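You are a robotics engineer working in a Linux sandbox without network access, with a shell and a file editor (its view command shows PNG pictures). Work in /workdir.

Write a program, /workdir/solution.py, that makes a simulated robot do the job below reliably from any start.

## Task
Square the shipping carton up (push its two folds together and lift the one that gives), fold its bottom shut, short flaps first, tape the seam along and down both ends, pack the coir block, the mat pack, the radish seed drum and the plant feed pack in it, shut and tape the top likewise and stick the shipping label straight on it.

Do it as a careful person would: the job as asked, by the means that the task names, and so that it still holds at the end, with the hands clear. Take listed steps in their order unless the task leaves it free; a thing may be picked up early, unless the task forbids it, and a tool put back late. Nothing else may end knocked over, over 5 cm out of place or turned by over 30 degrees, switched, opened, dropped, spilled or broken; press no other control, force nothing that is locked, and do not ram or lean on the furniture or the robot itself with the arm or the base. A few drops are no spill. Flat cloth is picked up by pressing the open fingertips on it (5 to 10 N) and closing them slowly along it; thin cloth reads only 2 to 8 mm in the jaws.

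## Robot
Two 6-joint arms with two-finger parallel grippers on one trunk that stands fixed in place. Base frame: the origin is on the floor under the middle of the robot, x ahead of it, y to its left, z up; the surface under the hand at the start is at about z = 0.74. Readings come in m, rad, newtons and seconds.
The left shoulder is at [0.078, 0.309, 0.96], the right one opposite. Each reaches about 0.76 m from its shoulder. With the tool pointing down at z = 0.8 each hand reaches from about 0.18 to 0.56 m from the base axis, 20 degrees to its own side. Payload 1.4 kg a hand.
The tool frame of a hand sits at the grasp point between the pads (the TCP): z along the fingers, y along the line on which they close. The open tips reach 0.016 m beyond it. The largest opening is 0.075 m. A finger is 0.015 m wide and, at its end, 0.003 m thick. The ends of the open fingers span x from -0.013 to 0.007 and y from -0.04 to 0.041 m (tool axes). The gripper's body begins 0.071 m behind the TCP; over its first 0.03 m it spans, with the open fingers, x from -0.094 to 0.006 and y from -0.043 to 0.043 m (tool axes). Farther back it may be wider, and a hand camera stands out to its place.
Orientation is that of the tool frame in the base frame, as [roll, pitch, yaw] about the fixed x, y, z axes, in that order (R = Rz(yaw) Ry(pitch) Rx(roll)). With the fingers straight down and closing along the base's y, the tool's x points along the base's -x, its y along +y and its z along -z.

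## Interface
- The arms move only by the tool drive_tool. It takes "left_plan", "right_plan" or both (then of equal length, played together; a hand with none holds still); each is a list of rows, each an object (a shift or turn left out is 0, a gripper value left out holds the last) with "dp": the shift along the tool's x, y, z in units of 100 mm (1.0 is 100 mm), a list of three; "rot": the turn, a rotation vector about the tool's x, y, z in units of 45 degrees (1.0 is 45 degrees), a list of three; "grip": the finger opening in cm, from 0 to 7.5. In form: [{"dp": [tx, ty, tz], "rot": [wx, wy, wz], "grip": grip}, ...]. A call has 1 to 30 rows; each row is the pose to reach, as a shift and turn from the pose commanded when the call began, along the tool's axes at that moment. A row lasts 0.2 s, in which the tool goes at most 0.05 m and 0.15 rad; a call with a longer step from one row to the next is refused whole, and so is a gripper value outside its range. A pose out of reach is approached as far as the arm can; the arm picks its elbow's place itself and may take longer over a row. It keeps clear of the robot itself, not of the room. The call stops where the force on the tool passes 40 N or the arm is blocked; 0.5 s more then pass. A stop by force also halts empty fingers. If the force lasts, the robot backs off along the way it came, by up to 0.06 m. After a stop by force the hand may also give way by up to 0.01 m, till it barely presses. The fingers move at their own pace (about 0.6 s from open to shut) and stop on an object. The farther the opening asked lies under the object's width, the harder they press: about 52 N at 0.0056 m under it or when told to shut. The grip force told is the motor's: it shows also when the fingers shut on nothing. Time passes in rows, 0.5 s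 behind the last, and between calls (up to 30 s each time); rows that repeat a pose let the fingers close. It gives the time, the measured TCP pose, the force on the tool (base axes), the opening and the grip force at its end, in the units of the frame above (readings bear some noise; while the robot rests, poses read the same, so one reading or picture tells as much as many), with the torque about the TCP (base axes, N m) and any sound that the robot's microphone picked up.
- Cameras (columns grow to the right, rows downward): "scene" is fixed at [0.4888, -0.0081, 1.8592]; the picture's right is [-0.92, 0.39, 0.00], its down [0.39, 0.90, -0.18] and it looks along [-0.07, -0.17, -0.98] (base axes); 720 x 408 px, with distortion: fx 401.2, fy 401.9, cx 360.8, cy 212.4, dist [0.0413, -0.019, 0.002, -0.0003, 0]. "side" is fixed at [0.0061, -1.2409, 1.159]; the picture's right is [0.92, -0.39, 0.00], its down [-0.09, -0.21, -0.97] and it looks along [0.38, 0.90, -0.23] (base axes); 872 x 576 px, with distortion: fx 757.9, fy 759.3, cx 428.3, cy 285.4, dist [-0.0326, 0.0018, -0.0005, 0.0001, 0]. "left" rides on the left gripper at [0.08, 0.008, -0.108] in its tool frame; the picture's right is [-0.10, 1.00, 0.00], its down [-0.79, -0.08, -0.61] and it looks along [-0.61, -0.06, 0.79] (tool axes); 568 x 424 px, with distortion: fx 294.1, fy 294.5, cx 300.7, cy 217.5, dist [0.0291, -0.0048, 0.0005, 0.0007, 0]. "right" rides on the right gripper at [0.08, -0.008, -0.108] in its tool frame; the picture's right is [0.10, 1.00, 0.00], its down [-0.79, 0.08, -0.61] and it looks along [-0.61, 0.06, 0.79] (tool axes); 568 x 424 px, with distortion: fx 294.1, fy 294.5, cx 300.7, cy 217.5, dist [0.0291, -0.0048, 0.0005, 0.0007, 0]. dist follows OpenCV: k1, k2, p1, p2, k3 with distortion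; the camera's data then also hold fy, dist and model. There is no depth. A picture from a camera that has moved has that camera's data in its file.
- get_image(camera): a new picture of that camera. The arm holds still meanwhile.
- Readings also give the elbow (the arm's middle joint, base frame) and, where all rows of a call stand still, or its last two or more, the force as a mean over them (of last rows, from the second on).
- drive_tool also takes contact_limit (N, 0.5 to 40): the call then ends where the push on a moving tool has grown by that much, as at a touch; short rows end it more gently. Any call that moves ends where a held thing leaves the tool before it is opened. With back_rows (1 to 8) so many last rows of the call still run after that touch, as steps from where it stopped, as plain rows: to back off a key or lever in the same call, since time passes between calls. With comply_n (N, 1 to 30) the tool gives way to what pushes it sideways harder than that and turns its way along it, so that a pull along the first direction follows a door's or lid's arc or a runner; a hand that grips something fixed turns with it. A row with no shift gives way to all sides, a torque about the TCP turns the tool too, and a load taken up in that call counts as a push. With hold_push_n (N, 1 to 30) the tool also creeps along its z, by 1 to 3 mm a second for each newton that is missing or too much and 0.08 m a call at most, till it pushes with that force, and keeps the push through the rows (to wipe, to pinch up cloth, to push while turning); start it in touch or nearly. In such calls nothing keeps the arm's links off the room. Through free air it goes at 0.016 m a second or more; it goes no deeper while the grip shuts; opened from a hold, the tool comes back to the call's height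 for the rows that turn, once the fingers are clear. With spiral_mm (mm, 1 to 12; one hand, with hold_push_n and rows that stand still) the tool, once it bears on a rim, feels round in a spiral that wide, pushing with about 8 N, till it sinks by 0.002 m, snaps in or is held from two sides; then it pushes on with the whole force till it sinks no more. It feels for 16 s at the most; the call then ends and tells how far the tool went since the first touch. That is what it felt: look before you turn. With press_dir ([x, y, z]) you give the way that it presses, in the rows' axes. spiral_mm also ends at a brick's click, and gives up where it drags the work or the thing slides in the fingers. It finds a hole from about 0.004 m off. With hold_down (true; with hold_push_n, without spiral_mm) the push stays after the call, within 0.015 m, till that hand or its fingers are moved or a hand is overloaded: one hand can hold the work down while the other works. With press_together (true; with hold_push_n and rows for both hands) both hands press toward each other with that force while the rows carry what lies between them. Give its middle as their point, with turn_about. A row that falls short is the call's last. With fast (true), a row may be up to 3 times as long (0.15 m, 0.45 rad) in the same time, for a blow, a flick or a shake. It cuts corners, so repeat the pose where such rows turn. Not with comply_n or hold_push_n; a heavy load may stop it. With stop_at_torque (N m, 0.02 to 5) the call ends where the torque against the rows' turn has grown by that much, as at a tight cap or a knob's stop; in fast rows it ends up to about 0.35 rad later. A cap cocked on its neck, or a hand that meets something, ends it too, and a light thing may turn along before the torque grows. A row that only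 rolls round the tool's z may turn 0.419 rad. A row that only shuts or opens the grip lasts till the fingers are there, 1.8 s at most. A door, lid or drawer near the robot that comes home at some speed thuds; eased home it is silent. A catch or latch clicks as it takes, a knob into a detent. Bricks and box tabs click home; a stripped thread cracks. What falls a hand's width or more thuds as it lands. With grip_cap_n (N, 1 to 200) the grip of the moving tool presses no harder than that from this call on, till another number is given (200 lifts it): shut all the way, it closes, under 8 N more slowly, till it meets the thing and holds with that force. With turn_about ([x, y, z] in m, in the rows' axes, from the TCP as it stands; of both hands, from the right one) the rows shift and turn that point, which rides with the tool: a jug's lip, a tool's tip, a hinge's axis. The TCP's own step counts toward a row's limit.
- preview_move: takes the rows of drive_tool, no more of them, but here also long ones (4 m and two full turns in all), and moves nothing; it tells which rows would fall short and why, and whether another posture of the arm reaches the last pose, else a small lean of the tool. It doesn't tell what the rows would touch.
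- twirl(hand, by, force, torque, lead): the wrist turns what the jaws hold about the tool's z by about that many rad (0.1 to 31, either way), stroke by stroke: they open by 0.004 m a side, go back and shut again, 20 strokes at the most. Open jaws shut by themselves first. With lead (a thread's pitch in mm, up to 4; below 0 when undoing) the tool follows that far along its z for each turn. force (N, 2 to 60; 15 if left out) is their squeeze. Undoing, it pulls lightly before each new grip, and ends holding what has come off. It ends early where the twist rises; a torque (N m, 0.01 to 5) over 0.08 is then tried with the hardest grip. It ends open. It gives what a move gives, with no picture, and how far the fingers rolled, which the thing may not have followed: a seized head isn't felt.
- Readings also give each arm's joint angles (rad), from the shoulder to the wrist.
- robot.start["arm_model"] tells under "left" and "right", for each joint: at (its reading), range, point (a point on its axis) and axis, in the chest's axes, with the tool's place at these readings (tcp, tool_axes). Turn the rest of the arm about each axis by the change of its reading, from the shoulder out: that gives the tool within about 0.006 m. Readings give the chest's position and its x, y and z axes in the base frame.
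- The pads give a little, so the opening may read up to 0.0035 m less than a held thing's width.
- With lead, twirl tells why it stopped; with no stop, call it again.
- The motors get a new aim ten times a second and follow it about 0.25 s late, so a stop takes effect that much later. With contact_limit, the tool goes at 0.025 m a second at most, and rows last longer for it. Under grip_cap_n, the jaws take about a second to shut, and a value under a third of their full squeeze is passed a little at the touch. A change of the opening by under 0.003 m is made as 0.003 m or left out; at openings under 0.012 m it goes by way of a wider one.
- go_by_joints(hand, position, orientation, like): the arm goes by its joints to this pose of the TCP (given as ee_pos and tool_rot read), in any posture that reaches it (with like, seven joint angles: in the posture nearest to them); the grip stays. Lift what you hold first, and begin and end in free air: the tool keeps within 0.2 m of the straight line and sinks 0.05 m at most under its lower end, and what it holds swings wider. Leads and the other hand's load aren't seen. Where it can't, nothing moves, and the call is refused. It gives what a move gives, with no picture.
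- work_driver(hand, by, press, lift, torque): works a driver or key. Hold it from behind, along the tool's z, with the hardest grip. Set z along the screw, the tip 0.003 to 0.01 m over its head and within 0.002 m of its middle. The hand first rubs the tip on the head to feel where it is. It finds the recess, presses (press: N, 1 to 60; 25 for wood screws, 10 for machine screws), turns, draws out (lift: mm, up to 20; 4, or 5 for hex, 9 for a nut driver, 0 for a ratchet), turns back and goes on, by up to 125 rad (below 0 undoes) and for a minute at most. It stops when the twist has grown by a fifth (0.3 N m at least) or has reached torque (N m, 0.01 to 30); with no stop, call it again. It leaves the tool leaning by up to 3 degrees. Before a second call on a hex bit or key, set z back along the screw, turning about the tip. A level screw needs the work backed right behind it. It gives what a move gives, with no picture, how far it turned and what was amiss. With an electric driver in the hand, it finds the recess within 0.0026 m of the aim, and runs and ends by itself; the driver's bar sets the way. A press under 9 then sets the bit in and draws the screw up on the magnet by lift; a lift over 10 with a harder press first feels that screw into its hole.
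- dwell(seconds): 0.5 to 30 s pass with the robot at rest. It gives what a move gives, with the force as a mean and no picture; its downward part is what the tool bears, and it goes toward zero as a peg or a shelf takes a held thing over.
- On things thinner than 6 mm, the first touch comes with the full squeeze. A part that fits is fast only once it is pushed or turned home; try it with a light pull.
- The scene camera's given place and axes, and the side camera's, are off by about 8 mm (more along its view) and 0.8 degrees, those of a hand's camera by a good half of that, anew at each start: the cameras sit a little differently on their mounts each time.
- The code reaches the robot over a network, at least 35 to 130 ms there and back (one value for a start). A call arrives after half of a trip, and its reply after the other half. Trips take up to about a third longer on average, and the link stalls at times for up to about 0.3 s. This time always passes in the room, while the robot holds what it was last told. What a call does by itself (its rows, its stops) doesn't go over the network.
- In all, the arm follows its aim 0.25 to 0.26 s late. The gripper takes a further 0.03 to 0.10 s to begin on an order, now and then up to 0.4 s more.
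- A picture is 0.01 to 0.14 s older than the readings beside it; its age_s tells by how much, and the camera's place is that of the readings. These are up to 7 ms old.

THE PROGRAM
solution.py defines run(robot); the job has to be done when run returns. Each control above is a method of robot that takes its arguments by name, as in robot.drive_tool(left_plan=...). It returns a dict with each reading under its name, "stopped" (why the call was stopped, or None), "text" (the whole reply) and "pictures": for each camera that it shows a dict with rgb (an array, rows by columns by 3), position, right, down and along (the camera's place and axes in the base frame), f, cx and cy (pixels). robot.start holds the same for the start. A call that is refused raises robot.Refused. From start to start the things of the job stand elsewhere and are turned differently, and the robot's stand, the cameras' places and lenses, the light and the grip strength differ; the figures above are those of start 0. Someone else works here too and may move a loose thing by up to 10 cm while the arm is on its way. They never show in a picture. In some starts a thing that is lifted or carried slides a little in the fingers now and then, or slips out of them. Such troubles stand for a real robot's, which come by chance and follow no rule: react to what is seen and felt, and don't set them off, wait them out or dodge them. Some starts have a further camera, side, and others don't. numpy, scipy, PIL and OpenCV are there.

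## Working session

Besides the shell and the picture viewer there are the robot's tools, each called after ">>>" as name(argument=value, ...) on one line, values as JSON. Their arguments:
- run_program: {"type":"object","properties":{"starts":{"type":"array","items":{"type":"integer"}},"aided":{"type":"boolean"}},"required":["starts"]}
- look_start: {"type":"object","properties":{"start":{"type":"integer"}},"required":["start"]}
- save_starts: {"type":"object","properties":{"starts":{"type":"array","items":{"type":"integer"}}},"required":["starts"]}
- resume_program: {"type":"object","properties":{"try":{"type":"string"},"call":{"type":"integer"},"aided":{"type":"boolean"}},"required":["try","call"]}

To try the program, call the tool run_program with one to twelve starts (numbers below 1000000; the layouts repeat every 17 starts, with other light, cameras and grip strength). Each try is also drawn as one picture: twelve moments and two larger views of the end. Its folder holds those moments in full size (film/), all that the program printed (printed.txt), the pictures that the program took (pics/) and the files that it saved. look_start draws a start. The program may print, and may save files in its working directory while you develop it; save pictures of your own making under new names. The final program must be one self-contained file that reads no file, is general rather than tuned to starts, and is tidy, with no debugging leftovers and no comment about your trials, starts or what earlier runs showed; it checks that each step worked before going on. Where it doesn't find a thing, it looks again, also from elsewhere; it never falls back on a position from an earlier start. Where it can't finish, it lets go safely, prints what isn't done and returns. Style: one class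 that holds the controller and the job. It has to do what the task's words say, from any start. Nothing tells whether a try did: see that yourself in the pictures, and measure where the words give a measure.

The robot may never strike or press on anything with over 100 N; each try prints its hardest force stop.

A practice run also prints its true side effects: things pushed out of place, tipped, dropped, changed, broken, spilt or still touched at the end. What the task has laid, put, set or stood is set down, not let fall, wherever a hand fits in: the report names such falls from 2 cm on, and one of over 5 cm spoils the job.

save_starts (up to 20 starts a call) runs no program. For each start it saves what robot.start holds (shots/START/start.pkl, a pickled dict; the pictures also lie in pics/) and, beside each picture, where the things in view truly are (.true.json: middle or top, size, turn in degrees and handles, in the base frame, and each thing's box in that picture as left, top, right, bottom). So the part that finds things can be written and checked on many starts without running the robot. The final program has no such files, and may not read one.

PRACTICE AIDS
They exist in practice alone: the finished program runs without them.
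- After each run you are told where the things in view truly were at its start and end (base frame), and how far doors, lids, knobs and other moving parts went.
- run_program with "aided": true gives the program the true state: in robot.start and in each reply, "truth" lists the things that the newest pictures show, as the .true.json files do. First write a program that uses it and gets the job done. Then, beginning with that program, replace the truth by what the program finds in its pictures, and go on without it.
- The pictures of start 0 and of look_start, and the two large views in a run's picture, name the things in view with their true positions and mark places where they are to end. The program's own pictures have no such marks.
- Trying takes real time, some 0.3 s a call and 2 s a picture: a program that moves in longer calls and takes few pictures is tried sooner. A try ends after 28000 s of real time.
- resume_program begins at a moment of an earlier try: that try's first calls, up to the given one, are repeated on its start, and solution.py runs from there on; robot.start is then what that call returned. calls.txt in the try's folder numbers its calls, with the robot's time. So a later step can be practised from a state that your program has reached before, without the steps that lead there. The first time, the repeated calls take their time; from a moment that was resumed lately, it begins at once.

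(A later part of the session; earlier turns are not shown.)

```bash
cd /workdir && cat src/75_goods.py src/78_label.py src/25_looks.py
```

```text
    # ------------------------------------------------------------ picking and placing

    def raised(self, hand, way, height):
        """The pose so much higher, with the fingers pointing outward as far as the arm needs to get there."""
        p = way.p + height * Z
        R = rot(unit(np.cross(p - arm_foot(hand), Z)), np.arange(0, 60, 3)) @ way.R
        return way._replace(p=p, R=R[np.argmax(true_inverse(p, R, hand, self.arms[hand].error)[1] > 0.15)])

    def pinch(self, hand, name, offset=0.0, best_tilt=0, leeway=40):
        """The best pose to pinch one of the goods near its top; hold is the pose once the pads have squared it."""
        good, size = self.things[name], GOODS[name]
        yaw, tilt, skew, sway = grid(range(0, 360, 15 if "drum" in name else 90 if size[0] == size[1] else 180),
                                     range(-20, 71, 5), (0,) if "drum" in name else range(-30, 31, 10), range(-16, 17, 8))
        yaw = yaw + heading(good.R[:, 0])
        tip = good.p + rot(Z, yaw)[..., 0] * (tilt / 7000 - offset)[:, None] + (size[2] - 0.009 - np.abs(sway) / 3000)[:, None] * Z
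        R = rot(Z, yaw + skew) @ rot(X, sway) @ leaning(0, tilt, 0)
        cost = ((tilt - best_tilt) ** 2 + (2.5 * skew) ** 2 + (5 * sway) ** 2) / leeway ** 2
        best = self.rate(hand, (tip - R @ TIP)[:, None], R[:, None], 0.075, cost, ("table",), (name, "arm"), ample=0.015, spare=0.2)[0]
        k = best.index
        return changed(best, hand=hand, hold=by_tip(tip[k], leaning(yaw[k], tilt[k], yaw[k])))

    def grasp(self, hand, name, hold, width, force=200):
        """Shuts the fingers on a thing; hold is the pose that the tool then has in the thing's axes."""
        self.settle(hand)
        self.set_grip(hand, 0, force)
        if abs(self.gap(hand) - width) > 0.008:
            raise Trouble(f"the {name} is not in the fingers")
        self.arms[hand].load = Record(thing=self.things.pop(name), width=width, p=hold.p, R=hold.R)

    def pick(self, name, pinch):
        good, size, hand, way, hold = self.things[name], GOODS[name], pinch.hand, pinch.ways[0], pinch.hold
        hold = Way((hold.p - good.p) @ good.R, good.R.T @ hold.R)
        self.travel(**{hand: self.raised(hand, Way(way.p - 0.045 * way.R[:, 2], way.R, 0.075), 0.015)})
        way = way._replace(p=way.p + self.confirm(name, hand).p - good.p)
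        self.move(0.06, **{hand: way})
        self.grasp(hand, name, hold, size[1], 12)
        balls = np.linspace(-0.5, 0.5, 3)[:, None] * (size[0] - size[1]) * X + size[2] / 2 * Z
        self.arms[hand].held = np.c_[(balls - hold.p) @ hold.R, [0.6 * size[1]] * 3]
        self.move(0.08, **{hand: self.raised(hand, way, 0.06)})

    def release(self, hand, place, wider):
        arm = self.arms[hand]
        self.set_grip(hand, min(arm.load.width + wider, 0.075))
        self.unload(hand)
        self.things[place.kind] = place

    def unload(self, hand):
        arm = self.arms[hand]
        arm.load, arm.held, arm.weight, arm.contact = None, np.zeros((0, 4)), 0.0, TIP

    def put_down(self, hand, place):
        arm = self.arms[hand]
        way = Way(place.p + place.R @ arm.load.p, place.R @ arm.load.R)
        self.travel(**{hand: self.raised(hand, way, 0.05)})
        self.move(0.05, **{hand: way})
        arm.weight = 0.0
        self.move(**{hand: way._replace(push=-2 * Z)})
        self.release(hand, place, 0.03)
        self.move(**{hand: self.raised(hand, way, 0.06)})

    def in_the_way(self):
        """The goods that lie where the work will be, the worst first."""
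        gaps = {name: self.zone_gap(lattice(solid(self.things[name])[0], 3)).min() for name in GOODS if name in self.things}
        return sorted((name for name in gaps if gaps[name] < 0.012 - 0.012 * self.tries[f"moving the {name} aside"]), key=gaps.get)

    def relocate(self, name, taker=None):
        """Sets one of the goods down at a free spot, handy for the hand that is to take it next."""
        good, size = self.things[name], GOODS[name]
        near = min(SIDE, key=lambda hand: norm(good.p - arm_foot(hand)))
        outward = (good.p - arm_foot(near)) * (1, 1, 0)
        if norm(outward) > 0.69:
            self.make_way(OTHER[near], np.r_[good.p, 0.3][None])
            return self.slide(name, changed(good, p=good.p - 0.08 * unit(outward)), {near: (size[2] + 0.004) * Z - 0.012 * unit(outward)})
        x, y = grid(np.arange(0.2, 0.8, 0.025), np.arange(-0.8, 0.81, 0.025))
        spots = np.c_[x, y, 0 * x + self.table_z]
        around = spots[:, None] + circle(norm(size[:2]) / 2, size[2])[::3]
        gap = np.min([self.free_room(around, (name,)).min(1)] + [norm(spots - self.things[other].p) - 0.085
                                                                 for other in GOODS if other in self.things and other != name], 0)

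        def plan(hand):
            pinch, away = self.pinch(hand, name), (spots - arm_foot(taker or hand))[:, :2]
            cost = 6 * np.maximum(1 - gap / 0.04, 0) ** 2 + ((norm(away) - 0.36) / 0.12) ** 2 + 2 * norm(spots - good.p)
            cost += (np.maximum(-SIDE[hand] * y, 0) / 0.1) ** 2
            k, turn = grid(np.argsort(cost + 50 * np.maximum(norm(spots - arm_foot(hand)) - 0.65, 0))[:60], range(-60, 61, 15))
            turns = rot(Z, heading(away[k]) - heading(-pinch.hold.R[:, 0]) + turn)
            put = self.rate(hand, (spots[k] + turns @ (pinch.hold.p - good.p))[:, None], (turns @ pinch.hold.R)[:, None], 0.075,
                            cost[k] + (turn / 70) ** 2, ("table",), (name, "arm"), ample=0.02)[0]
            return Record(cost=pinch.cost + put.cost, pinch=pinch, balls=np.vstack([pinch.balls, put.balls]),
                          place=changed(good, p=spots[k[put.index]], R=turns[put.index] @ good.R))

        best = cheapest(plan, SIDE)
        log('   relocate', best.pinch.hand, best.place.p, best.cost, best.pinch.cost, best.pinch.gap)
        self.make_way(OTHER[best.pinch.hand], best.balls)
        self.pick(name, best.pinch)
        self.put_down(best.pinch.hand, best.place)

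    def slot_pose(self, hand, name, slot):
        """How the hand gets lowest over a place in the carton, whose opening is hardly larger than it."""
        lid, size = self.lid(), GOODS[name]
        oblong = size[0] > size[1]
        yaw, skew, tilt, sway, offset, fall = grid((90, 270) if oblong else range(0, 360, 90), (0,) if oblong else range(-40, 41, 20),
                                                   range(-15, 16, 5), range(-12, 13, 4), (0.015, 0.028) if oblong else (0,), (0.006, 0.013, 0.02, 0.03))
        R = lid.R @ leaning(yaw + skew, tilt, yaw + skew) @ rot(X, sway)
        p = slot + (2 * CARD + fall + size[2] / 2)[:, None] * Z + apply(R, offset[:, None] * X + (0.009 - size[2] / 2) * Z - TIP)
        best = self.rate(hand, p[:, None] + vec(0, 0.02, 0.04, 0.065)[:, None] * Z, np.repeat(R[:, None], 4, 1), size[1] + 0.004,
                         (fall / 0.015) ** 2 + (sway / 20) ** 2 + (tilt / 20) ** 2 + (skew / 60) ** 2, ignore=(name, "arm"), ample=0.01, spare=0.12)[0]
        log('   slot', [a[best.index].item() for a in (yaw, skew, tilt, sway, offset, fall)])
        return changed(best, tilt=tilt[best.index], offset=offset[best.index])

    def pack(self, name):
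        """Sets one of the goods in its place in the carton or, if it lies awkwardly for that, somewhere handier first."""
        good, lid = self.things[name], self.lid()
        slot = vec(*lid.at(*SLOTS[name], 0)[:2], self.table_z)

        def plan(hand):
            put = self.slot_pose(hand, name, slot)
            with suppress(Trouble):
                pinch = self.pinch(hand, name, put.offset, put.tilt, 12)
                if pinch.cost < 3 + 2 * self.tries[f"packing the {name}"]:
                    return Record(cost=put.cost + pinch.cost, hand=hand, put=put, pinch=pinch)
            return Record(cost=put.cost + 10 + 10 * norm(good.p - arm_foot(hand)), hand=hand, pinch=None)

        best = cheapest(plan, SIDE)
        log('   pack', best.hand, best.cost, best.pinch and (round(best.put.cost, 1), round(best.put.gap, 3), round(best.put.room, 2), round(best.pinch.gap, 3)))
        if not best.pinch:
            return self.relocate(name, best.hand)
        hand, (low, *_, high) = best.hand, best.put.ways
        entry = self.raised(hand, low, HEIGHT + FLAP)
        self.stow(OTHER[hand], outward=20)
        self.pick(name, best.pinch)
        self.travel(**{hand: entry})
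        self.confirm("carton", hand)
        self.move(0.08, **{hand: high})
        self.settle(hand)
        self.move(0.04, **{hand: low})
        self.release(hand, good, 0.01)
        del self.things[name]
        self.move(0.08, **{hand: [high, entry]})

    # ------------------------------------------------------------ the label

    @staticmethod
    def peel_poses(middle, R, bend, azimuth, flip):
        """Tool poses that pinch the end of a flat label, bent up by bend, and peel it off."""
        bend, azimuth, flip = (np.reshape(a, (-1, 1)) for a in (bend, azimuth, flip))
        chord = (bend + 10 * cos(bend)) * vec(0.03, 0.19, 0.4, 0.7, 1, 1)
        span = LABEL[0] - vec(0.013, 0.015, 0.015, 0.014, 0.013, 0.013)
        tip = np.stack([LABEL[0] / 2 - span * cos(chord), -np.clip(azimuth / 2400, -0.022, 0.022) + 0 * chord,
                        span * sin(chord) + vec(0, 0, 0, 0, 0, 0.04)], -1)
        tool = R @ rot(Y, bend + 0 * chord) @ rot(Z, azimuth) @ np.column_stack([Y, Z, X]) @ rot(Z, flip)
        return middle + tip @ R.T - tool @ TIP, tool

    def label_plan(self, hand, place):
        """A grasp that serves both at the feeder and on the carton."""
        feeder = self.things["feeder"]

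        def plan(grasp):
            bend = np.arange(20, 71, 5)
            cost = ((bend - 35) / 25) ** 2 + (grasp[0] / 60) ** 2
            take, put = (self.rate(hand, *self.peel_poses(middle, R, bend, *grasp), 0.02, cost, (name,), ("arm",))[0] for middle, R, name
                         in ((feeder.p + feeder.R @ vec(-0.026, 0, FEEDER[2]), feeder.R, "feeder"), (place, self.lid().R, "carton")))
            return Record(cost=take.cost + put.cost, hand=hand, take=take.ways, put=put.ways)

        return cheapest(plan, product(range(-60, 61, 15), (0, 180)))

    def press_pose(self, hand, points):
        """Poses of two fingertips that press on points of the lid."""
        way, tilt, flip = (a[:, None] for a in grid(range(-120, 121, 15), range(0, 61, 10), (0, 180)))
        R = self.lid().R @ leaning(way, tilt + np.zeros(len(points)), way + flip)
        return self.rate(hand, points + 0.003 * Z - R @ TIP, R, 0.036, (sin(way) ** 2 + (tilt / 40) ** 2)[:, 0], ("carton",))[0].ways

    def stick_label(self):
        """One hand peels the label off and rolls it onto the carton; the other holds it there and presses it on."""
        lid, feeder = self.lid(), self.things["feeder"]
        place = lid.at(0, 0.02, CARD / 2)
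        plan = cheapest(lambda hand: self.label_plan(hand, place), SIDE)
        hand, other, first = plan.hand, OTHER[plan.hand], plan.take[0]
        self.stow(other)
        self.travel(**{hand: Way(first.p - 0.03 * feeder.R[:, 0], first.R, 0.04)})
        self.move(0.04, **{hand: first})
        self.settle(hand)
        self.move(0.04, **{hand: plan.take[1]._replace(grip=0.012)})
        self.set_grip(hand, 0)
        self.move(0.04, **{hand: plan.take[2:]})
        last = plan.take[-1]
        loose = feeder.p + feeder.R @ vec(0.02, 0, FEEDER[2] + 0.06)
        self.arms[hand].held = np.r_[(loose - last.p) @ last.R, 0.045][None]
        self.travel(**{hand: plan.put[-1]})
        self.settle(hand)
        self.move(0.03, **{hand: plan.put[-2:0:-1]})
        self.arms[hand].held = np.zeros((0, 4))
        above, way = self.press_pose(other, place + 0.03 * lid.R[:, 0] + vec(0.03, 0)[:, None] * Z)
        self.travel(**{other: above._replace(grip=0.036)})
        self.move(0.05, **{other: [way, way._replace(push=-10 * Z)]})
        self.set_grip(hand, 0.015)
        self.shift(hand, -0.04 * lid.R[:, 0], 0.03)
        self.stow(hand)
        self.lift_off(other, 0.015)
        dabs = self.press_pose(other, place + np.linspace(0.05, -0.05, 9)[:, None] * lid.R[:, 0])
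        self.travel(**{other: dabs[0]._replace(p=dabs[0].p + 0.015 * Z)})
        self.move(0.07, **{other: [Way(way.p + up * Z, way.R, None, -force * Z) for way in dabs
                                   for up, force in ((0.01, 0), (0, 0), (0, 9), (0, 0), (0.01, 0))]})
        self.lift_off(other)
        self.labelled = True


# A pixel has a colour if all its terms are positive; light, red and blue are its tints relative to the table's.
COLOURS = {"table": lambda light, red, blue: (light + 0.7, 0.22 - light, 0.14 - abs(red), 0.16 - abs(blue - 0.03)),
           "white": lambda light, red, blue: (light - 0.15, 0.22 - abs(red - 0.1), 0.25 - abs(blue - 0.05)),
           "dark": lambda light, red, blue: (-0.3 - light, 0.35 - abs(red - 0.15), blue + 0.1),
           "card": lambda light, red, blue: (red - blue - 0.28, red - 0.1, light + 1.6),
           "brown": lambda light, red, blue: (-0.05 - light, red - blue - 0.25, red - 0.1),
           "red": lambda light, red, blue: (red - 0.4, blue - 0.05, red - blue - 0.15),
           "yellow": lambda light, red, blue: (light + 0.6, red - blue - 0.35, -0.15 - blue - 1.3 * red, red + 0.1),
           "green": lambda light, red, blue: (-light, -0.09 - red, 0.1 - blue),
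           "orange": lambda light, red, blue: (light + 0.8, red - 0.2, red - blue - 0.5)}


def rim(length, width, *heights, at=0.0):
    steps = np.linspace(-0.5, 0.5, 7)
    return vec(*[(at + a * length, b * width, z) for a, b, z in product(steps, steps, heights) if max(abs(a), abs(b)) == 0.5])


def circle(radius, z, middle=ZERO):
    return middle + radius * rot(Z, np.arange(0, 360, 15))[..., 0] + z * Z


def on_easel(length, width):
    return rim(length, width, 0.004) @ rot(Y, -55).T + vec(0.095, 0, 0.132)


# For each kind of thing, the colours that points on it show; a minus means any other colour.
LOOKS = {
    "leaflet": [("white", np.vstack([on_easel(0.28, 0.38), on_easel(0.318, 0.412)])), ("-white", on_easel(0.345, 0.44))],
    "carton": [("card", np.vstack([rim(0.2, 0.14, 0), rim(0.33, 0.23, 0), rim(0.357, 0.25, 0)])),
               ("-card", np.vstack([rim(0.372, 0.264, 0), rim(0.39, 0.28, 0)]))],
    "table": [("table", np.vstack([rim(*TABLE * part - 0.01, 0) for part in (0.6, 0.9, 1)])),
              ("-table", np.vstack([rim(*TABLE + more, 0) for more in (0.01, 0.06)]))],
    "feeder": [("white", rim(0.102, 0.071, 0.075, at=-0.03)), ("-white", rim(0.114, 0.083, 0.075, at=-0.03)),
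               ("dark", rim(0.112, 0.114, 0.075)[7:]), ("white", rim(0.03, 0.04, 0.075, at=-0.015))],
    "gun": [("green", rim(0.112, 0.016, 0.012, -0.012)), ("green", circle(0.028, 0.029, ROLL)), ("orange", circle(0.042, 0.025, ROLL))],
    "coir block": [("brown", rim(0.081, 0.048, 0.004, 0.031)), ("white", rim(0.054, 0.033, 0.032))],
    "mat pack": [("white", rim(0.09, 0.038, 0.028)), ("white green", rim(0.091, 0.046, 0.003, 0.028)),
                 ("-white dark", rim(0.108, 0.064, 0.028))],
    "radish seed drum": [("red", np.vstack([circle(0.012, 0.044), circle(0.023, 0.044)])), ("-red", circle(0.03, 0.04))],
    "plant feed pack": [("yellow", rim(0.033, 0.033, 0.042)), ("yellow orange", rim(0.037, 0.037, 0.003, 0.041)),
                        ("-yellow", rim(0.048, 0.048, 0.042))]}


SURE = {"leaflet": 0.5, "carton": 0.72, "table": 0.45, "feeder": 0.72, "gun": 0.72,
        "coir block": 0.66, "mat pack": 0.66, "radish seed drum": 0.72, "plant feed pack": 0.66}


def relative_tints(view, z):
    """A picture's tints less those of the table nearby, which cancels the light and the camera's cast."""
    image = tints(cv2.GaussianBlur(view.rgb, (3, 3), 0.6))
    small = image[4::8, 4::8]
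    row, column = np.indices(small.shape[:2]) * 8 + 4
    ground = on_level(view, np.c_[column.ravel(), row.ravel()], z).reshape(small.shape)
    likely = view.open[4::8, 4::8] * np.exp(-norm((ground[..., :2] - (0.55, 0)) / (0.35, 0.6)) ** 4) * (small[..., 0] > 4)
    weight = likely * np.exp(-norm((small - (4.95, -0.09, -0.09)) / (0.5, 0.13, 0.13)) ** 2) + 1e-12
    for blur in (200, 200, 8, 5):
        level = np.average(small, (0, 1), weight[..., None] + 0 * small)
        local = cv2.GaussianBlur(weight[..., None] * (small - level), (0, 0), blur)
        level = level + local / (cv2.GaussianBlur(weight, (0, 0), blur)[..., None] + 0.003)
        weight = likely ** 0.3 * np.exp(-norm((small - level) / (0.25, 0.06, 0.06)) ** 2) + 1e-12
    return image - cv2.resize(level.astype(np.float32), image.shape[1::-1])


def without(view, boxes):
    """The view with the pixels of boxes left out."""
    mask = view.open.copy()
    for box in boxes:
        points = lattice(box._replace(half=box.half + 0.004), 7)
        points = points[unit(points - view.p) @ view.R[:, 2] > 0.4]
        if len(points):
            cv2.fillConvexPoly(mask, cv2.convexHull(project(view, points).astype(np.int32)), 0)
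    return changed(view, open=mask)


def colour_map(view, colour):
    """For each pixel, how surely it has one of the named colours."""
    if colour not in view.maps:
        inside = np.max([np.min(COLOURS[name](*cv2.split(view.tints)), 0) for name in colour.strip("-").split()], 0)
        view.maps[colour] = np.clip(0.5 + (-5 if "-" in colour else 5) * inside, 0, 1)
    return view.maps[colour]


def likeness(views, looks, poses):
    """How well the pictures show a thing at each pose (x, y, z, yaw), and which share of it they show at all."""
    R, scores, shares = np.swapaxes(rot(Z, poses[:, 3]), 1, 2), [], []
    for colour, points in looks:
        seen = hits = 0
        for view in views:
            pixels, mask = project(view, poses[:, None, :3] + points @ R), getattr(view, "bare", view.open) if "-" in colour else view.open
            seen, hits = seen + sample(mask, pixels), hits + sample(colour_map(view, colour) * mask, pixels)
        scores.append(((hits + 0.4 * np.maximum(1 - seen, 0)) / np.maximum(seen, 1)).mean(1))
        shares.append(np.minimum(seen, 1).mean(1))
    return np.exp(np.log(np.array(scores) + 0.02).mean(0)), np.mean(shares, 0)


def search(views, looks, z, allowed, yaws=range(0, 360, 15)):
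    """The pose at which the pictures look most like a thing, among the places that are allowed."""
    random, (colour, points) = np.random.default_rng(3), looks[0]
    size = max(norm(part[:, :2]).max() for _, part in looks)
    x, y = grid(np.arange(0, 1.2, 0.005), np.arange(-0.9, 0.9, 0.005))
    seeds = np.c_[x, y, 0 * x + z + points[0, 2]]
    seeds = seeds[sum(sample(colour_map(view, colour), project(view, seeds)) for view in views) > 0.5]
    if not len(seeds):
        return Record(score=0, seen=0)
    yaw = random.choice(yaws, 40000)
    poses = np.c_[random.choice(seeds, 40000) - apply(rot(Z, yaw), random.choice(points, 40000)), yaw]
    poses[:, 2] = z
    poses = poses[allowed(poses[:, :3])][:5000]
    if len(poses) < 8:
        return Record(score=0, seen=0)
    for step, kept in zip(np.geomspace(0.004 + size / 15, 0.0004, 9), (24, 12, 8, 4, 4, 4, 4, 4, 1)):
        score, seen = likeness(views, looks, poses)
        order = np.argsort(-score * allowed(poses[:, :3]))
        best = poses[order[:kept]]
        poses = np.vstack([best, random.choice(best, 60 * kept) + random.normal(0, step, (60 * kept, 4)) * (1, 1, 0, 1 / size / DEG)])
    return Record(p=best[0, :3], R=rot(Z, best[0, 3]), score=score[order[0]], seen=seen[order[0]])


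def trace(view, good):
    """The pose near a known one at which the silhouette of one of the goods is sharpest; shadows are soft and do not mislead it."""
    boxes = solid(good)
    if "drum" in good.kind:
        boxes = [Box(boxes[0].centre, boxes[0].half * (0.98, 0.26, 1), rot(Z, angle)) for angle in range(0, 180, 30)]
    which, local, normal = outline(view, boxes, 0.004)
    points, best = spots(boxes, which, local) - good.p, ZERO
    for step, count in ((vec(0.0015, 0.0015, 3), (14, 14, 4)), (vec(0.0004, 0.0004, 0.6), (4, 4, 4))):
        moves = best + step * np.column_stack(grid(*[range(-n, n + 1) for n in count]))
        pixels = project(view, (good.p + moves * (1, 1, 0))[:, None] + points @ rot(Z, -moves[:, 2]))
        outer, inner = (sample(view.tints, pixels + side * normal) for side in (1.5, -1.5))
        shown = sample(view.open, pixels + 3 * normal)
        score = (np.tanh(norm(outer - inner) ** 2 / 0.025) * shown).sum(1) / np.maximum(shown.sum(1), 0.6 * len(points))
        best = moves[score.argmax()]
    return changed(good, p=good.p + best * (1, 1, 0), R=rot(Z, best[2]) @ good.R, score=score.max())
```

```bash
cd /workdir && cat src/60_carton.py src/70_tape.py
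```

```text
    # ------------------------------------------------------------ squaring and turning the carton

    def slide(self, name, goal, offsets):
        """Presses fingertips on a thing and slides it to a goal. The offsets are theirs from its origin, halfway."""
        thing, parts, runs = self.things[name], vec(0, 0, 0.25, 0.5, 0.75, 1, 1), {}
        turn = wrap(heading(goal.R[:, 0]) - heading(thing.R[:, 0]))
        places = thing.p + parts[:, None] * (goal.p - thing.p)
        for hand, offset in offsets.items():
            tips = places + rot(Z, (parts - 0.5) * turn) @ offset + vec(0.035, 0, 0, 0, 0, 0, 0.035)[:, None] * Z
            outward, tilt = heading(tips - arm_foot(hand)), np.arange(0, 86, 5)
            R = leaning(outward, tilt[:, None], outward)
            runs[hand] = self.rate(hand, tips - R @ TIP, R, 0.0, ((tilt - 15) / 40) ** 2, ("table",), (name, "arm"), spare=0.15)[0].ways
        self.travel(**{hand: run[0]._replace(grip=0.0) for hand, run in runs.items()})
        self.confirm(name, *runs)
        self.move(0.05, **{hand: [run[1], run[1]._replace(push=-9 * Z)] for hand, run in runs.items()})
        self.move(0.06, **{hand: [b._replace(push=3 * unit(b.p - a.p) - 9 * Z) for a, b in zip(run[1:], run[2:-1])]
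                           for hand, run in runs.items()})
        self.move(0.06, **{hand: run[-2:] + [self.raised(hand, run[-1], 0.03)] for hand, run in runs.items()})
        self.note(name, *[changed(thing, p=p, R=rot(Z, part * turn) @ thing.R) for p, part in zip(places, parts)])

    def square_up(self, force=26):
        """Pushes the two folds together, lifts the one that gives, and bends the creases far enough to stay square."""
        carton = self.things["carton"]
        u, yaw = carton.R[:, 0], heading(carton.R[:, 0])
        lifter, roll = "right" if yaw < 0 else "left", wrap(yaw + 90, 180)
        fold = vec(*carton.p[:2], self.table_z + CARD) - (LENGTH + WIDTH * cos(carton.angle)) / 2 * u

        def corner(angle):
            return fold + (LENGTH + WIDTH * cos(angle)) * u + WIDTH * sin(angle) * Z

        def stop(angle, push=ZERO, off=ZERO):
            return by_tip(fold - 0.003 * u + off, leaning(yaw, 30 + angle / 8, roll), 0.0, push)

        def astride(angle, push=ZERO, off=ZERO):
            """One finger lies on the back wall, the other pushes the corner."""
            tilt = np.interp(angle, (10, 45, 110, 150), (10, 25, 28, 15))
            R, drop = leaning(yaw, -tilt, roll) @ rot(Y, -min(angle / 3, 15)), 0.06 * sin(tilt)
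            beyond = max(-drop * sin(tilt) / cos(tilt), (CARD - (drop - CARD) * cos(angle)) / sin(angle))
            point = corner(angle) + (beyond - 0.03 * cos(tilt)) * u + (CARD - drop / 2) * Z - TIP_RADIUS * R[:, 2]
            return by_tip(point + off, R, 0.06, push)

        def beside(angle, push=ZERO, off=ZERO):
            R = leaning(yaw, 3, roll) @ rot(Y, -min(angle / 3, 15))
            return by_tip(corner(angle) + (0.003 + angle / 15000) * u - 0.003 * Z + off, R, 0.0, push)

        def go(speed, stops=(), lifts=(), hold=0):
            ways = {OTHER[lifter]: list(map(ease_stop, stops)), lifter: list(map(ease_lift, lifts))}
            self.move(speed, hold=hold, **{hand: some for hand, some in ways.items() if some})

        def bend(hold, angles, down=0.0):
            forces = [max(4, 0 if down else 190 / angle) * unit(fold - corner(angle)) for angle in angles]
            go(0.05, [stop(angle, -(f @ u) * u - 3 * Z) for angle, f in zip(angles, forces)],
               [hold(angle, f - down * angle / 100 * Z) for angle, f in zip(angles, forces)])

        ease_stop = self.easer(OTHER[lifter], [stop(2, off=0.05 * Z - 0.015 * u), stop(100)], range(-25, 1, 5))
        ease_lift = self.easer(lifter, [beside(2, off=0.05 * Z + 0.015 * u), beside(85), astride(90), astride(136)], range(-15, 1, 5))
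        flat, start = carton.angle < 14, max(carton.angle, 20)
        self.travel(**{OTHER[lifter]: ease_stop(stop(carton.angle, off=0.05 * Z - 0.02 * u)),
                       lifter: ease_lift(beside(2, off=0.05 * Z + 0.015 * u) if flat else astride(start, off=0.035 * (u + Z)))})
        self.confirm("carton", *SIDE)
        self.settle(*SIDE)
        go(0.05, [stop(carton.angle, -Z, -0.015 * u), stop(carton.angle, 3 * flat * u - 2 * Z)],
           [beside(1, -Z, 0.015 * u), beside(1, -3 * u - Z)] if flat else ())
        if flat:
            go(0.04, [stop(2, force * u - 3 * Z)], [beside(2, -force * u)])
            go(0.02, lifts=[beside(11, -force * u)])
            bend(beside, (20, 30, 45, 60, 75, 85))
            go(0.1, [stop(2, -2 * Z)], [beside(angle, off=off * u) for angle, off in ((75, 0), (60, 0), (45, 0), (30, 0.005), (25, 0.03))])
            go(0.1, lifts=[beside(25, off=0.03 * u + 0.06 * Z), astride(40, off=0.03 * (u + Z))], hold=2)
        go(0.06, lifts=[astride(start + 8, off=0.018 * u), astride(start, off=0.01 * u)])
        bend(astride, np.linspace(start + 10, 100, 6), 4)
        go(0.1, [stop(60, off=0.05 * Z - 0.025 * u)])
        self.note("carton", changed(carton, angle=110, p=(fold + corner(110)) / 2))
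        self.stow(OTHER[lifter], outward=35)
        go(0.05, lifts=[astride(angle, -u - 5 * Z) for angle in (112, 124, 136)], hold=2)
        go(0.06, lifts=[astride(angle, off=off * (u + Z)) for angle, off in ((130, 0), (110, 0.003), (95, 0.006), (85, 0.012), (80, 0.04))])
        self.note("carton", *[changed(carton, angle=angle, p=(fold + corner(angle)) / 2) for angle in (135, 85)])

    def carry_carton(self, end, spot, yaw):
        """Takes the carton by a long flap of one end and stands it at a spot with that end up."""
        carton = self.things["carton"]
        opening, plates = end * carton.R[:, 1], carton_plates(carton)
        points = np.vstack([lattice(plate) for plate in plates.values()])
        axis, tip = unit(np.cross(opening, Z)), np.arccos(min(opening[2], 1)) / DEG

        def plan(choice):
            (hand, wall, turn), stages = choice, []
            for raised, part, lift, sag in ((0, 0, 0, 0), (0.3, 0.1, 0.01, 5 + tip / 13), (0.65, 0.3, 0.015, 8),
                                            (0.8, 0.6, 0.015, 5), (0.9, 1, 0.008, 5), (1, 1, -0.002, 0)):
                R = rot(Z, part * turn) @ rot(axis, raised * tip) @ carton.R
                p = vec(*carton.p[:2] + part * (spot - carton.p[:2]), self.table_z + lift - (points @ R[2]).min())
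                stages.append(changed(carton, p=p, R=R, flaps=carton.flaps | {(wall, end): carton.flaps.get((wall, end), 0) - sag}))
            stages[0].flaps[wall, end] -= tip / 7
            flaps = [placed([carton_plates(stage)[wall, end]], stage.p, stage.R)[0] for stage in stages]
            slant, flip = (a[:, None] for a in grid(range(-60, 61, 10), (0, 180)))
            flaps, beyond = flaps[:1] + flaps + flaps[-1:], [0.035] + [-0.015] * len(stages) + [0.03]
            R = np.array([flap.axes for flap in flaps]) @ rot(Z, slant) @ rot(X, 90 * end) @ rot(Z, flip)
            p = np.array([flap.centre + end * (FLAP / 2 + more) * flap.axes[:, 1] for flap, more in zip(flaps, beyond)])
            return changed(self.rate(hand, p, R, 0.04, (slant[:, 0] / 50) ** 2 + abs(turn) / 180, ignore=("carton", "arm"))[0],
                           hand=hand, stages=stages)

        best = cheapest(plan, product(SIDE, [wall for wall in LONG if carton.R[2] @ plates[wall].centre > -0.03],
                                      wrap(yaw - heading(carton.R[:, 0]) + vec(0, 180))))
        hand, (before, first, *ways, after) = best.hand, best.ways
        self.make_way(OTHER[hand], best.balls)
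        self.travel(**{hand: before._replace(grip=0.04)})
        self.confirm("carton", hand)
        self.move(0.06, **{hand: first})
        self.set_grip(hand, 0)
        self.move(0.1, **{hand: ways})
        self.set_grip(hand, 0.04)
        self.note("carton", *best.stages)
        self.move(**{hand: after})

    def tumble(self, work, turn=90):
        """Squeezes the carton between its long walls and sets it at the work's spot, turned about the line between the hands.

        Two fingertips of the right hand drive it, the left hand is the pivot.
        """
        carton, parts = self.things["carton"], vec(0, 0, 0.22, 0.5, 0.78, 1, 1)
        yaw = wrap(heading(carton.R[:, 2]) - 45, 180) - 45
        frames = rot(Z, yaw + parts * (work.yaw - yaw))
        turned, across = frames @ rot(Y, parts * turn) @ frames[0].T @ carton.R, frames[..., 1]
        points = np.vstack([lattice(plate) for plate in carton_plates(carton).values()])
        lows = (turned @ points.T)[:, 2].min(1) - vec(0, 0.02, 0.02, 0.02, 0.02, 0.02, -0.002)
        middles = np.c_[carton.p[:2] + parts[:, None] * (work.spot - carton.p[:2]), self.table_z - lows]
        reach = (WIDTH / 2 + CARD + TIP_RADIUS) * across
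        start, first, last = (a[:, None] for a in grid(range(50, 81, 5), *[range(0, 31, 5)] * 2))
        slant = first + (last - first) * np.linspace(0, 1, len(parts)) ** 3
        R = frames @ rot(Y, start + parts * turn) @ rot(X, -90) @ rot(Y, slant)
        drive = self.rate("right", middles - reach - R @ TIP, R, 0.06, ((slant / 15) ** 2).mean(1), ignore=("carton", "arm"))[0]
        R = leaning(*(a[:, None] for a in grid(range(-90, -40, 10), range(40, 90, 10), range(0, 360, 30))))
        effort, R = (4 * R[:, 0, 1, 1]) ** 2 + (3 * R[:, 0, 1, 0] + 0.6) ** 2, frames @ R
        pivot = self.rate("left", middles + reach - R @ TIP, R, 0.0, effort, ignore=("carton", "arm"))[0]
        log('turn', start[drive.index], first[drive.index], last[drive.index], drive.cost, pivot.cost)

        def ways(steps, force=0.0, off=0.0):
            return {hand: [Way(way.p + off * out, way.R, grip, -force * out) for way, out in zip(plan.ways, SIDE[hand] * across)][steps]
                    for hand, plan, grip in (("left", pivot, 0.0), ("right", drive, 0.06))}

        self.travel(**{hand: way[0] for hand, way in ways(slice(1), off=0.025).items()})
        self.confirm("carton", *SIDE)
        self.settle(*SIDE)
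        self.move(0.04, **ways(slice(1), 10))
        self.move(0.08, **ways(slice(1, None), 10))
        self.move(0.04, **ways(slice(-1, None)))
        self.move(0.06, **ways(slice(-1, None), off=0.025))
        self.note("carton", *[changed(carton, p=p + 0.002 * Z, R=R) for p, R in zip(middles, turned)])

    # ------------------------------------------------------------ folding

    def lid(self):
        """The upper face of the standing carton: its middle, and axes along the seam (away), to its left and up."""
        carton = self.things["carton"]
        yaw = wrap(heading(carton.R[:, 0]) + 45, 180) - 45
        p, R = carton.p + (HEIGHT + CARD) / 2 * Z, rot(Z, yaw)
        return Record(p=p, R=R, yaw=yaw, end=1 if carton.R[2, 1] > 0 else -1, at=lambda *local: p + R @ vec(*local))

    def wall_toward(self, way):
        carton = self.things["carton"]
        return max(WALLS, key=lambda wall: way @ carton.R @ carton_plates(carton)[wall].axes[:, 2])

    def with_flap(self, wall, angle):
        carton = self.things["carton"]
        return changed(carton, flaps={**carton.flaps, (wall, self.lid().end): angle})

    def on_flap(self, wall, angle, radius=0.055, off=0.0):
        """Where a fingertip is that touches a flap folded by angle, and the way that it pushes."""
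        carton, end = self.with_flap(wall, angle), self.lid().end
        flap = placed([carton_plates(carton)[wall, end]], carton.p, carton.R)[0]
        return flap.centre + flap.axes @ vec(0, end * (radius - FLAP / 2), 0.006 + off), -flap.axes[:, 2]

    def fold_pair(self, walls, angle, deepest, force, way_at):
        """Both hands lead opposite flaps round their creases in step, pushing as hard as the card needs."""
        for stroke in range(14):
            target = min(max(angle, 1) + (22 if stroke else 11), deepest)
            ways = {hand: way_at(hand, target) for hand in SIDE}
            pushes = {hand: force * min(target / 25, 1) * self.on_flap(wall, (angle + 2 * target) / 3, 0)[1] for hand, wall in walls.items()}
            self.move(0.05, **{hand: ways[hand]._replace(push=pushes[hand]) for hand in SIDE})
            reached = []
            for hand, wall in walls.items():
                hinge, inward = self.on_flap(wall, 0, 0, -0.006)
                arm = self.on_flap(wall, target)[0] + self.pose(hand).p - ways[hand].p - hinge
                reached.append(np.arctan2(arm @ inward, arm[2]) / DEG + 6)
            angle = np.mean(reached)
            log('   fold', round(target), np.round(reached), force)
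            force = np.clip(force + np.clip((target - angle) / 10, -1, 1.5), 2, 16)
            if angle > deepest - 5:
                return
        raise Trouble("the flaps do not fold")

    def fold_flaps(self):
        """Folds the flaps on the left and right and holds them there a while, since the card springs back.

        Each flap starts between open jaws, where the outer pad pushes it without sliding.
        """
        walls = {hand: self.wall_toward(side * Y) for hand, side in SIDE.items()}
        short = walls["left"] in SHORT
        deepest, seconds = (137, 15) if short else (92, 10)
        starts = {hand: self.things["carton"].flaps.get((wall, self.lid().end), 0) for hand, wall in walls.items()}

        def plain(hand, angle, off=0.0, up=0.0):
            inward, side = heading(self.on_flap(walls[hand], 0)[1]), SIDE[hand]
            tilt = np.interp(angle, (100, 150), (18, 3)) if short else np.interp(angle, (15, 50), (18, 48))
            grip = np.interp(angle, (92, 110) if short else (40, 60), (0.04, 0)) * (up < 0.05)
            R = leaning(inward, tilt, inward + 90 * side) @ rot(Y, angle / 12 - 22)
            apart = ZERO if short else 0.015 * min(angle / 45, 1) * rot(Z, inward - 90)[:, 0]
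            return by_tip(self.on_flap(walls[hand], angle, 0.06, off - 0.003)[0] + up * Z - grip / 2 * side * R[:, 1] + apart, R, grip)

        def way_at(hand, *where):
            return eased[hand](plain(hand, *where))

        eased = {hand: self.easer(hand, [plain(hand, 0, 0.015, 0.045), plain(hand, 50), plain(hand, deepest), plain(hand, deepest / 3, 0, 0.05)],
                                  range(-25, 16, 5), range(-20, 21, 10), range(-10, 11, 5)) for hand in SIDE}
        self.travel(**{hand: way_at(hand, start, 0.015, 0.045) for hand, start in starts.items()})
        self.confirm("carton", *SIDE)
        self.move(0.06, **{hand: way_at(hand, start, 0.015) for hand, start in starts.items()})
        self.fold_pair(walls, min(starts.values()), deepest, 4.5 if short else 6.5, way_at)
        self.wait(seconds)
        self.move(0.08, **{hand: [way_at(hand, 0.7 * deepest)._replace(grip=0.0), way_at(hand, deepest / 3, 0, 0.05)] for hand in SIDE})
        for wall in walls.values():
            self.things["carton"] = changed(self.with_flap(wall, 0.6 * deepest), angle=88)

    def hold_flaps(self):
        """The left hand presses both long flaps down, one finger on each."""
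        lid, carton = self.lid(), self.things["carton"]
        walls = [self.wall_toward(side * lid.R[:, 1]) for side in (1, -1)]
        start = min(np.mean([carton.flaps[wall, lid.end] for wall in walls]), 60)

        def way_at(angle, force, up=0.0):
            a, b = (self.on_flap(wall, angle, 0.058)[0] for wall in walls)
            return by_tip((a + b) / 2 - 0.03 * lid.R[:, 0] + up * Z, lid.R @ leaning(0, 25, 0), min(norm(a - b) - 0.004, 0.075), -force * Z)

        ways = [way_at(start, 0, 0.03)._replace(grip=0.075)] + [way_at(start + part * (90 - start), 20 * part) for part in np.linspace(0, 1, 4)]
        above, *ways = map(self.easer("left", ways, range(-40, 11, 5), range(-20, 21, 10), range(-10, 11, 5)), ways)
        self.travel(left=above)
        self.confirm("carton", "left")
        self.sight_roller()
        self.move(0.04, left=ways)
        self.things["carton"] = changed(carton, flaps=carton.flaps | {(wall, lid.end): 90 for wall in WALLS})

    # ------------------------------------------------------------ taping

    def take_gun(self, grasp):
        gun = self.things["gun"]
        self.travel(right=self.raised("right", Way(gun.p + gun.R @ grasp.p, gun.R @ grasp.R, 0.06), 0.06))
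        gun = self.confirm("gun", "right")
        way = Way(gun.p + gun.R @ grasp.p, gun.R @ grasp.R)
        self.move(0.06, right=way)
        self.grasp("right", "gun", grasp, 0.022)
        self.gun_home = self.gun_home or gun
        self.bear_gun(grasp)
        self.move(0.08, right=self.raised("right", way, 0.05))

    def bear_gun(self, grasp):
        arm = self.arms["right"]
        arm.held = np.c_[(GUN_BALLS[:, :3] - grasp.p) @ grasp.R, GUN_BALLS[:, 3]]
        arm.weight, arm.weight_at, arm.contact = 4.6, (vec(0.11, 0.015, 0) - grasp.p) @ grasp.R, (ROLLER - grasp.p) @ grasp.R

    def plain_grasp(self, *guns):
        """A grasp of the gun's handle from behind that serves at all these places."""
        tilt = np.arange(0, 66, 5)
        R = np.array([gun.R for gun in guns]) @ leaning(0, tilt[:, None], 0)
        best = self.rate("right", np.array([gun.p + 0.015 * gun.R[:, 0] for gun in guns]), R, 0.06, (tilt / 50) ** 2,
                         ("table",), ("gun", "arm", *GOODS), spare=0.2)[0]
        return Way(0.015 * X, leaning(0, tilt[best.index], 0))

    def plan_parking(self):
        """A place for the gun, clear of the work, where the hand can take it from the roller's side. It may lie there already."""
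        gun = self.things["gun"]
        self.zones.pop("gun", None)
        x, y, yaw = grid(np.arange(0.1, 0.6, 0.02), np.arange(-0.8, -0.2, 0.02), range(-40, 120, 10))
        p, R = np.vstack([gun.p, np.c_[x, y, 0 * x + gun.p[2]]]), np.vstack([[gun.R], rot(Z, yaw)])
        q, room = true_inverse(p + R @ WORKING_GRASP.p, R @ WORKING_GRASP.R, "right", self.arms["right"].error)
        keep = np.flatnonzero((room > 0.06) & (q[:, 5] > 0))
        p, R = p[keep], R[keep]
        centres, radii = p[:, None] + GUN_BALLS[:, :3] @ np.swapaxes(R, 1, 2), GUN_BALLS[:, 3]
        gap = (self.free_room(centres, ("gun", *GOODS)) - radii).min(1)
        crowd = sum((norm(centres - self.things[name].p) < 0.1).any(1) for name in GOODS if name in self.things)
        cost = 6 * np.maximum(1 - gap / 0.025, 0) ** 2 + 0.3 * crowd + 3 * norm(p - gun.p + 0.1 * (R - gun.R)[..., 0]) + 4 * (keep > 0)
        best = self.rate("right", (p + R @ WORKING_GRASP.p)[:, None], (R @ WORKING_GRASP.R)[:, None], 0.06, cost,
                         ("table",), ("gun", "carton", "arm", *GOODS))[0]
        log('   park', keep[best.index] > 0, p[best.index], heading(R[best.index, :, 0]), gap[best.index], best.room, best.gap)
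        place = changed(gun, p=p[best.index], R=R[best.index]) if keep[best.index] else gun
        self.zones["gun"] = Record(boxes=solid(place), balls=vec(*[(*at.p + 0.03 * at.R[:, 0], 0.04) for at in (gun, place)]))
        return place

    def shift_gun(self, place):
        self.take_gun(self.plain_grasp(self.things["gun"], place))
        self.put_down("right", place)

    def gun_at(self, point, lean, push=ZERO):
        """The hand's pose that has the roller's axis at a point in the lid's axes and the handle leaning ahead."""
        lid = self.lid()
        R = lid.R @ rot(Y, -lean) @ np.column_stack([-Z, X, -Y])
        return Way(lid.at(*point - self.roller_error) - R @ (ROLLER - WORKING_GRASP.p), R @ WORKING_GRASP.R, None, lid.R @ push)

    def roller(self):
        lid, pose = self.lid(), self.pose("right")
        return (pose.p + pose.R @ self.arms["right"].contact - lid.p) @ lid.R + self.roller_error

    def sight_roller(self):
        """Shows the roller to the left hand's camera, which looks along the seam, to learn where it truly is."""
        self.roller_error = ZERO
        if self.rehearsal:
            return
        empty, lid = self.look("left"), self.lid()
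        self.travel(right=self.gun_at((0.145, 0, 0.06), 12))
        self.settle("right")
        change = np.subtract(*(tints(cv2.GaussianBlur(view.rgb, (3, 3), 0.8)) for view in (self.look("left"), empty)))
        y, z = np.mgrid[-60:61, 25:-45:-1] / 1000
        pixels = project(empty, lid.p + (self.roller() + np.dstack([0 * y, y, z])) @ lid.R.T)
        new = sample((np.minimum(norm(change * np.float32((0.4, 1, 1))), 0.6) - 0.35) * empty.open, pixels)
        score = cv2.blur(np.cumsum(new, 1), (1, 51))
        self.roller_error = vec(0, y.flat[score.argmax()] - 0.002, z.flat[score.argmax()] + ROLLER_RADIUS)
        log('   check roller', self.roller_error, score.max())
        if score.max() < 1.5 or norm(self.roller_error) > 0.025:
            raise Trouble("the roller is not where it should be")

    def roller_miss(self, at, trust=0.004):
        """How far the pressing roller is from a point of its track. It rests on the card, so a miss in that way is an error of the readings."""
        point, _, inward, _ = tape_track(at)
        self.roller_error = self.roller_error + (not self.rehearsal) * np.clip((point - self.roller()) @ inward, -trust, trust) * inward
        miss = point - self.roller()
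        if abs(miss @ inward) > 0.015:
            raise Trouble("the roller has left its track")
        return miss - (miss @ inward) * inward

    def land_roller(self, start, at):
        """Lifts the roller and sets it down farther along its track. Pressed round a corner, the soft arm would jump off."""
        point, _, inward, lean = tape_track(at)
        self.move(0.05, right=[self.gun_at(p - 0.009 * way, leans) for p, _, way, leans in map(tape_track, np.linspace(start, at, 3))])
        for _ in range(3):
            miss = point - self.roller()
            log('   hover', miss)
            if norm(miss - (miss @ inward) * inward) < 0.005:
                break
            self.settle("right")
        self.move(0.04, right=self.gun_at(point + 0.012 * inward, lean, 1.8 * inward))
        log('   landed', self.roller())
        if abs(inward).max() > 0.99:
            self.roller_miss(at, 0.008)
            self.move(0.04, right=self.gun_at(point, lean, 4.5 * inward))
            log('   landed', self.roller())

    def roll_tape(self, at, until):
        """Presses the roller along a straight part of its track, making up for the drag of the tape."""
        extra = ZERO
        for _ in range(14):
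            target = min(at + np.clip((until - at) / 2, 0.013, 0.028), until)
            point, ahead, inward, lean = tape_track(target)
            self.move(0.05, right=self.gun_at(point, lean, ahead + (5 - inward[2] / 2) * inward + extra))
            miss = self.roller_miss(target)
            at = target - max(0, miss @ ahead - 0.004)
            extra = np.clip(extra + vec(35, 70, 70) * miss, -4, 4)
            log('   roll', target, at, self.roller(), extra.round(1), self.roller_error)
            if at > until - 0.003:
                return
        raise Trouble("the tape gun does not move on")

    def lift_off(self, hand, height=0.03):
        aim = self.aim(hand)
        self.move(0.06, **{hand: [Way(aim.p, aim.R), Way(aim.p + height * Z, aim.R)]})

    def tape_seam(self):
        """Lays a strip up the far wall, along the seam and down the near wall, and cuts it by leaning the gun back.

        Tells whether the strip was heard to unroll without tearing on the way.
        """
        lid = self.lid()
        self.move(0.08, right=[self.gun_at((0.15, 0, 0), 0), self.gun_at((0.14, 0, -0.052), -5)])
        self.land_roller(-0.178, -0.173)
        self.roll_tape(-0.173, -0.138)
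        self.heard = ""
        self.land_roller(-0.135, -0.114)
        self.land_roller(-0.114, -0.093)
        self.roll_tape(-0.093, -0.04)
        self.lift_off("left", 0.02)
        R = leaning(lid.yaw - 90, 45, lid.yaw + 90)
        ways = [by_tip(lid.at(0, 0.058, 0.03), R, 0.07), by_tip(lid.at(0, 0.058, 0.004), R, 0.07, -15 * Z)]
        above, aside = map(self.easer("left", ways, range(-10, 11, 5), range(-10, 41, 10)), ways)
        self.travel(left=above)
        self.move(0.05, left=aside)
        self.roll_tape(-0.04, 0.093)
        self.land_roller(0.096, 0.117)
        self.land_roller(0.117, 0.141)
        self.roll_tape(0.141, 0.155)
        whole = "rip" in self.heard and "snap" not in self.heard
        self.roll_tape(0.155, 0.173)
        end, self.heard = tape_track(0.173)[0], ""
        for lean in (38, 30, 22, 14, 5, -5):
            blade = max(0, 0.023 * cos(lean) - 0.012 * sin(lean) - ROLLER_RADIUS)
            self.move(0.05, right=self.gun_at(end - blade * X, lean, 3 * X - Z))
            if self.rehearsal or "snap" in self.heard:
                break
        self.move(0.06, right=[self.gun_at(point, lean) for point in (end, end - 0.03 * X, (-0.15, 0, 0.05))])
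        self.lift_off("left")
        log('   check tape', whole, lean)
        return whole
```

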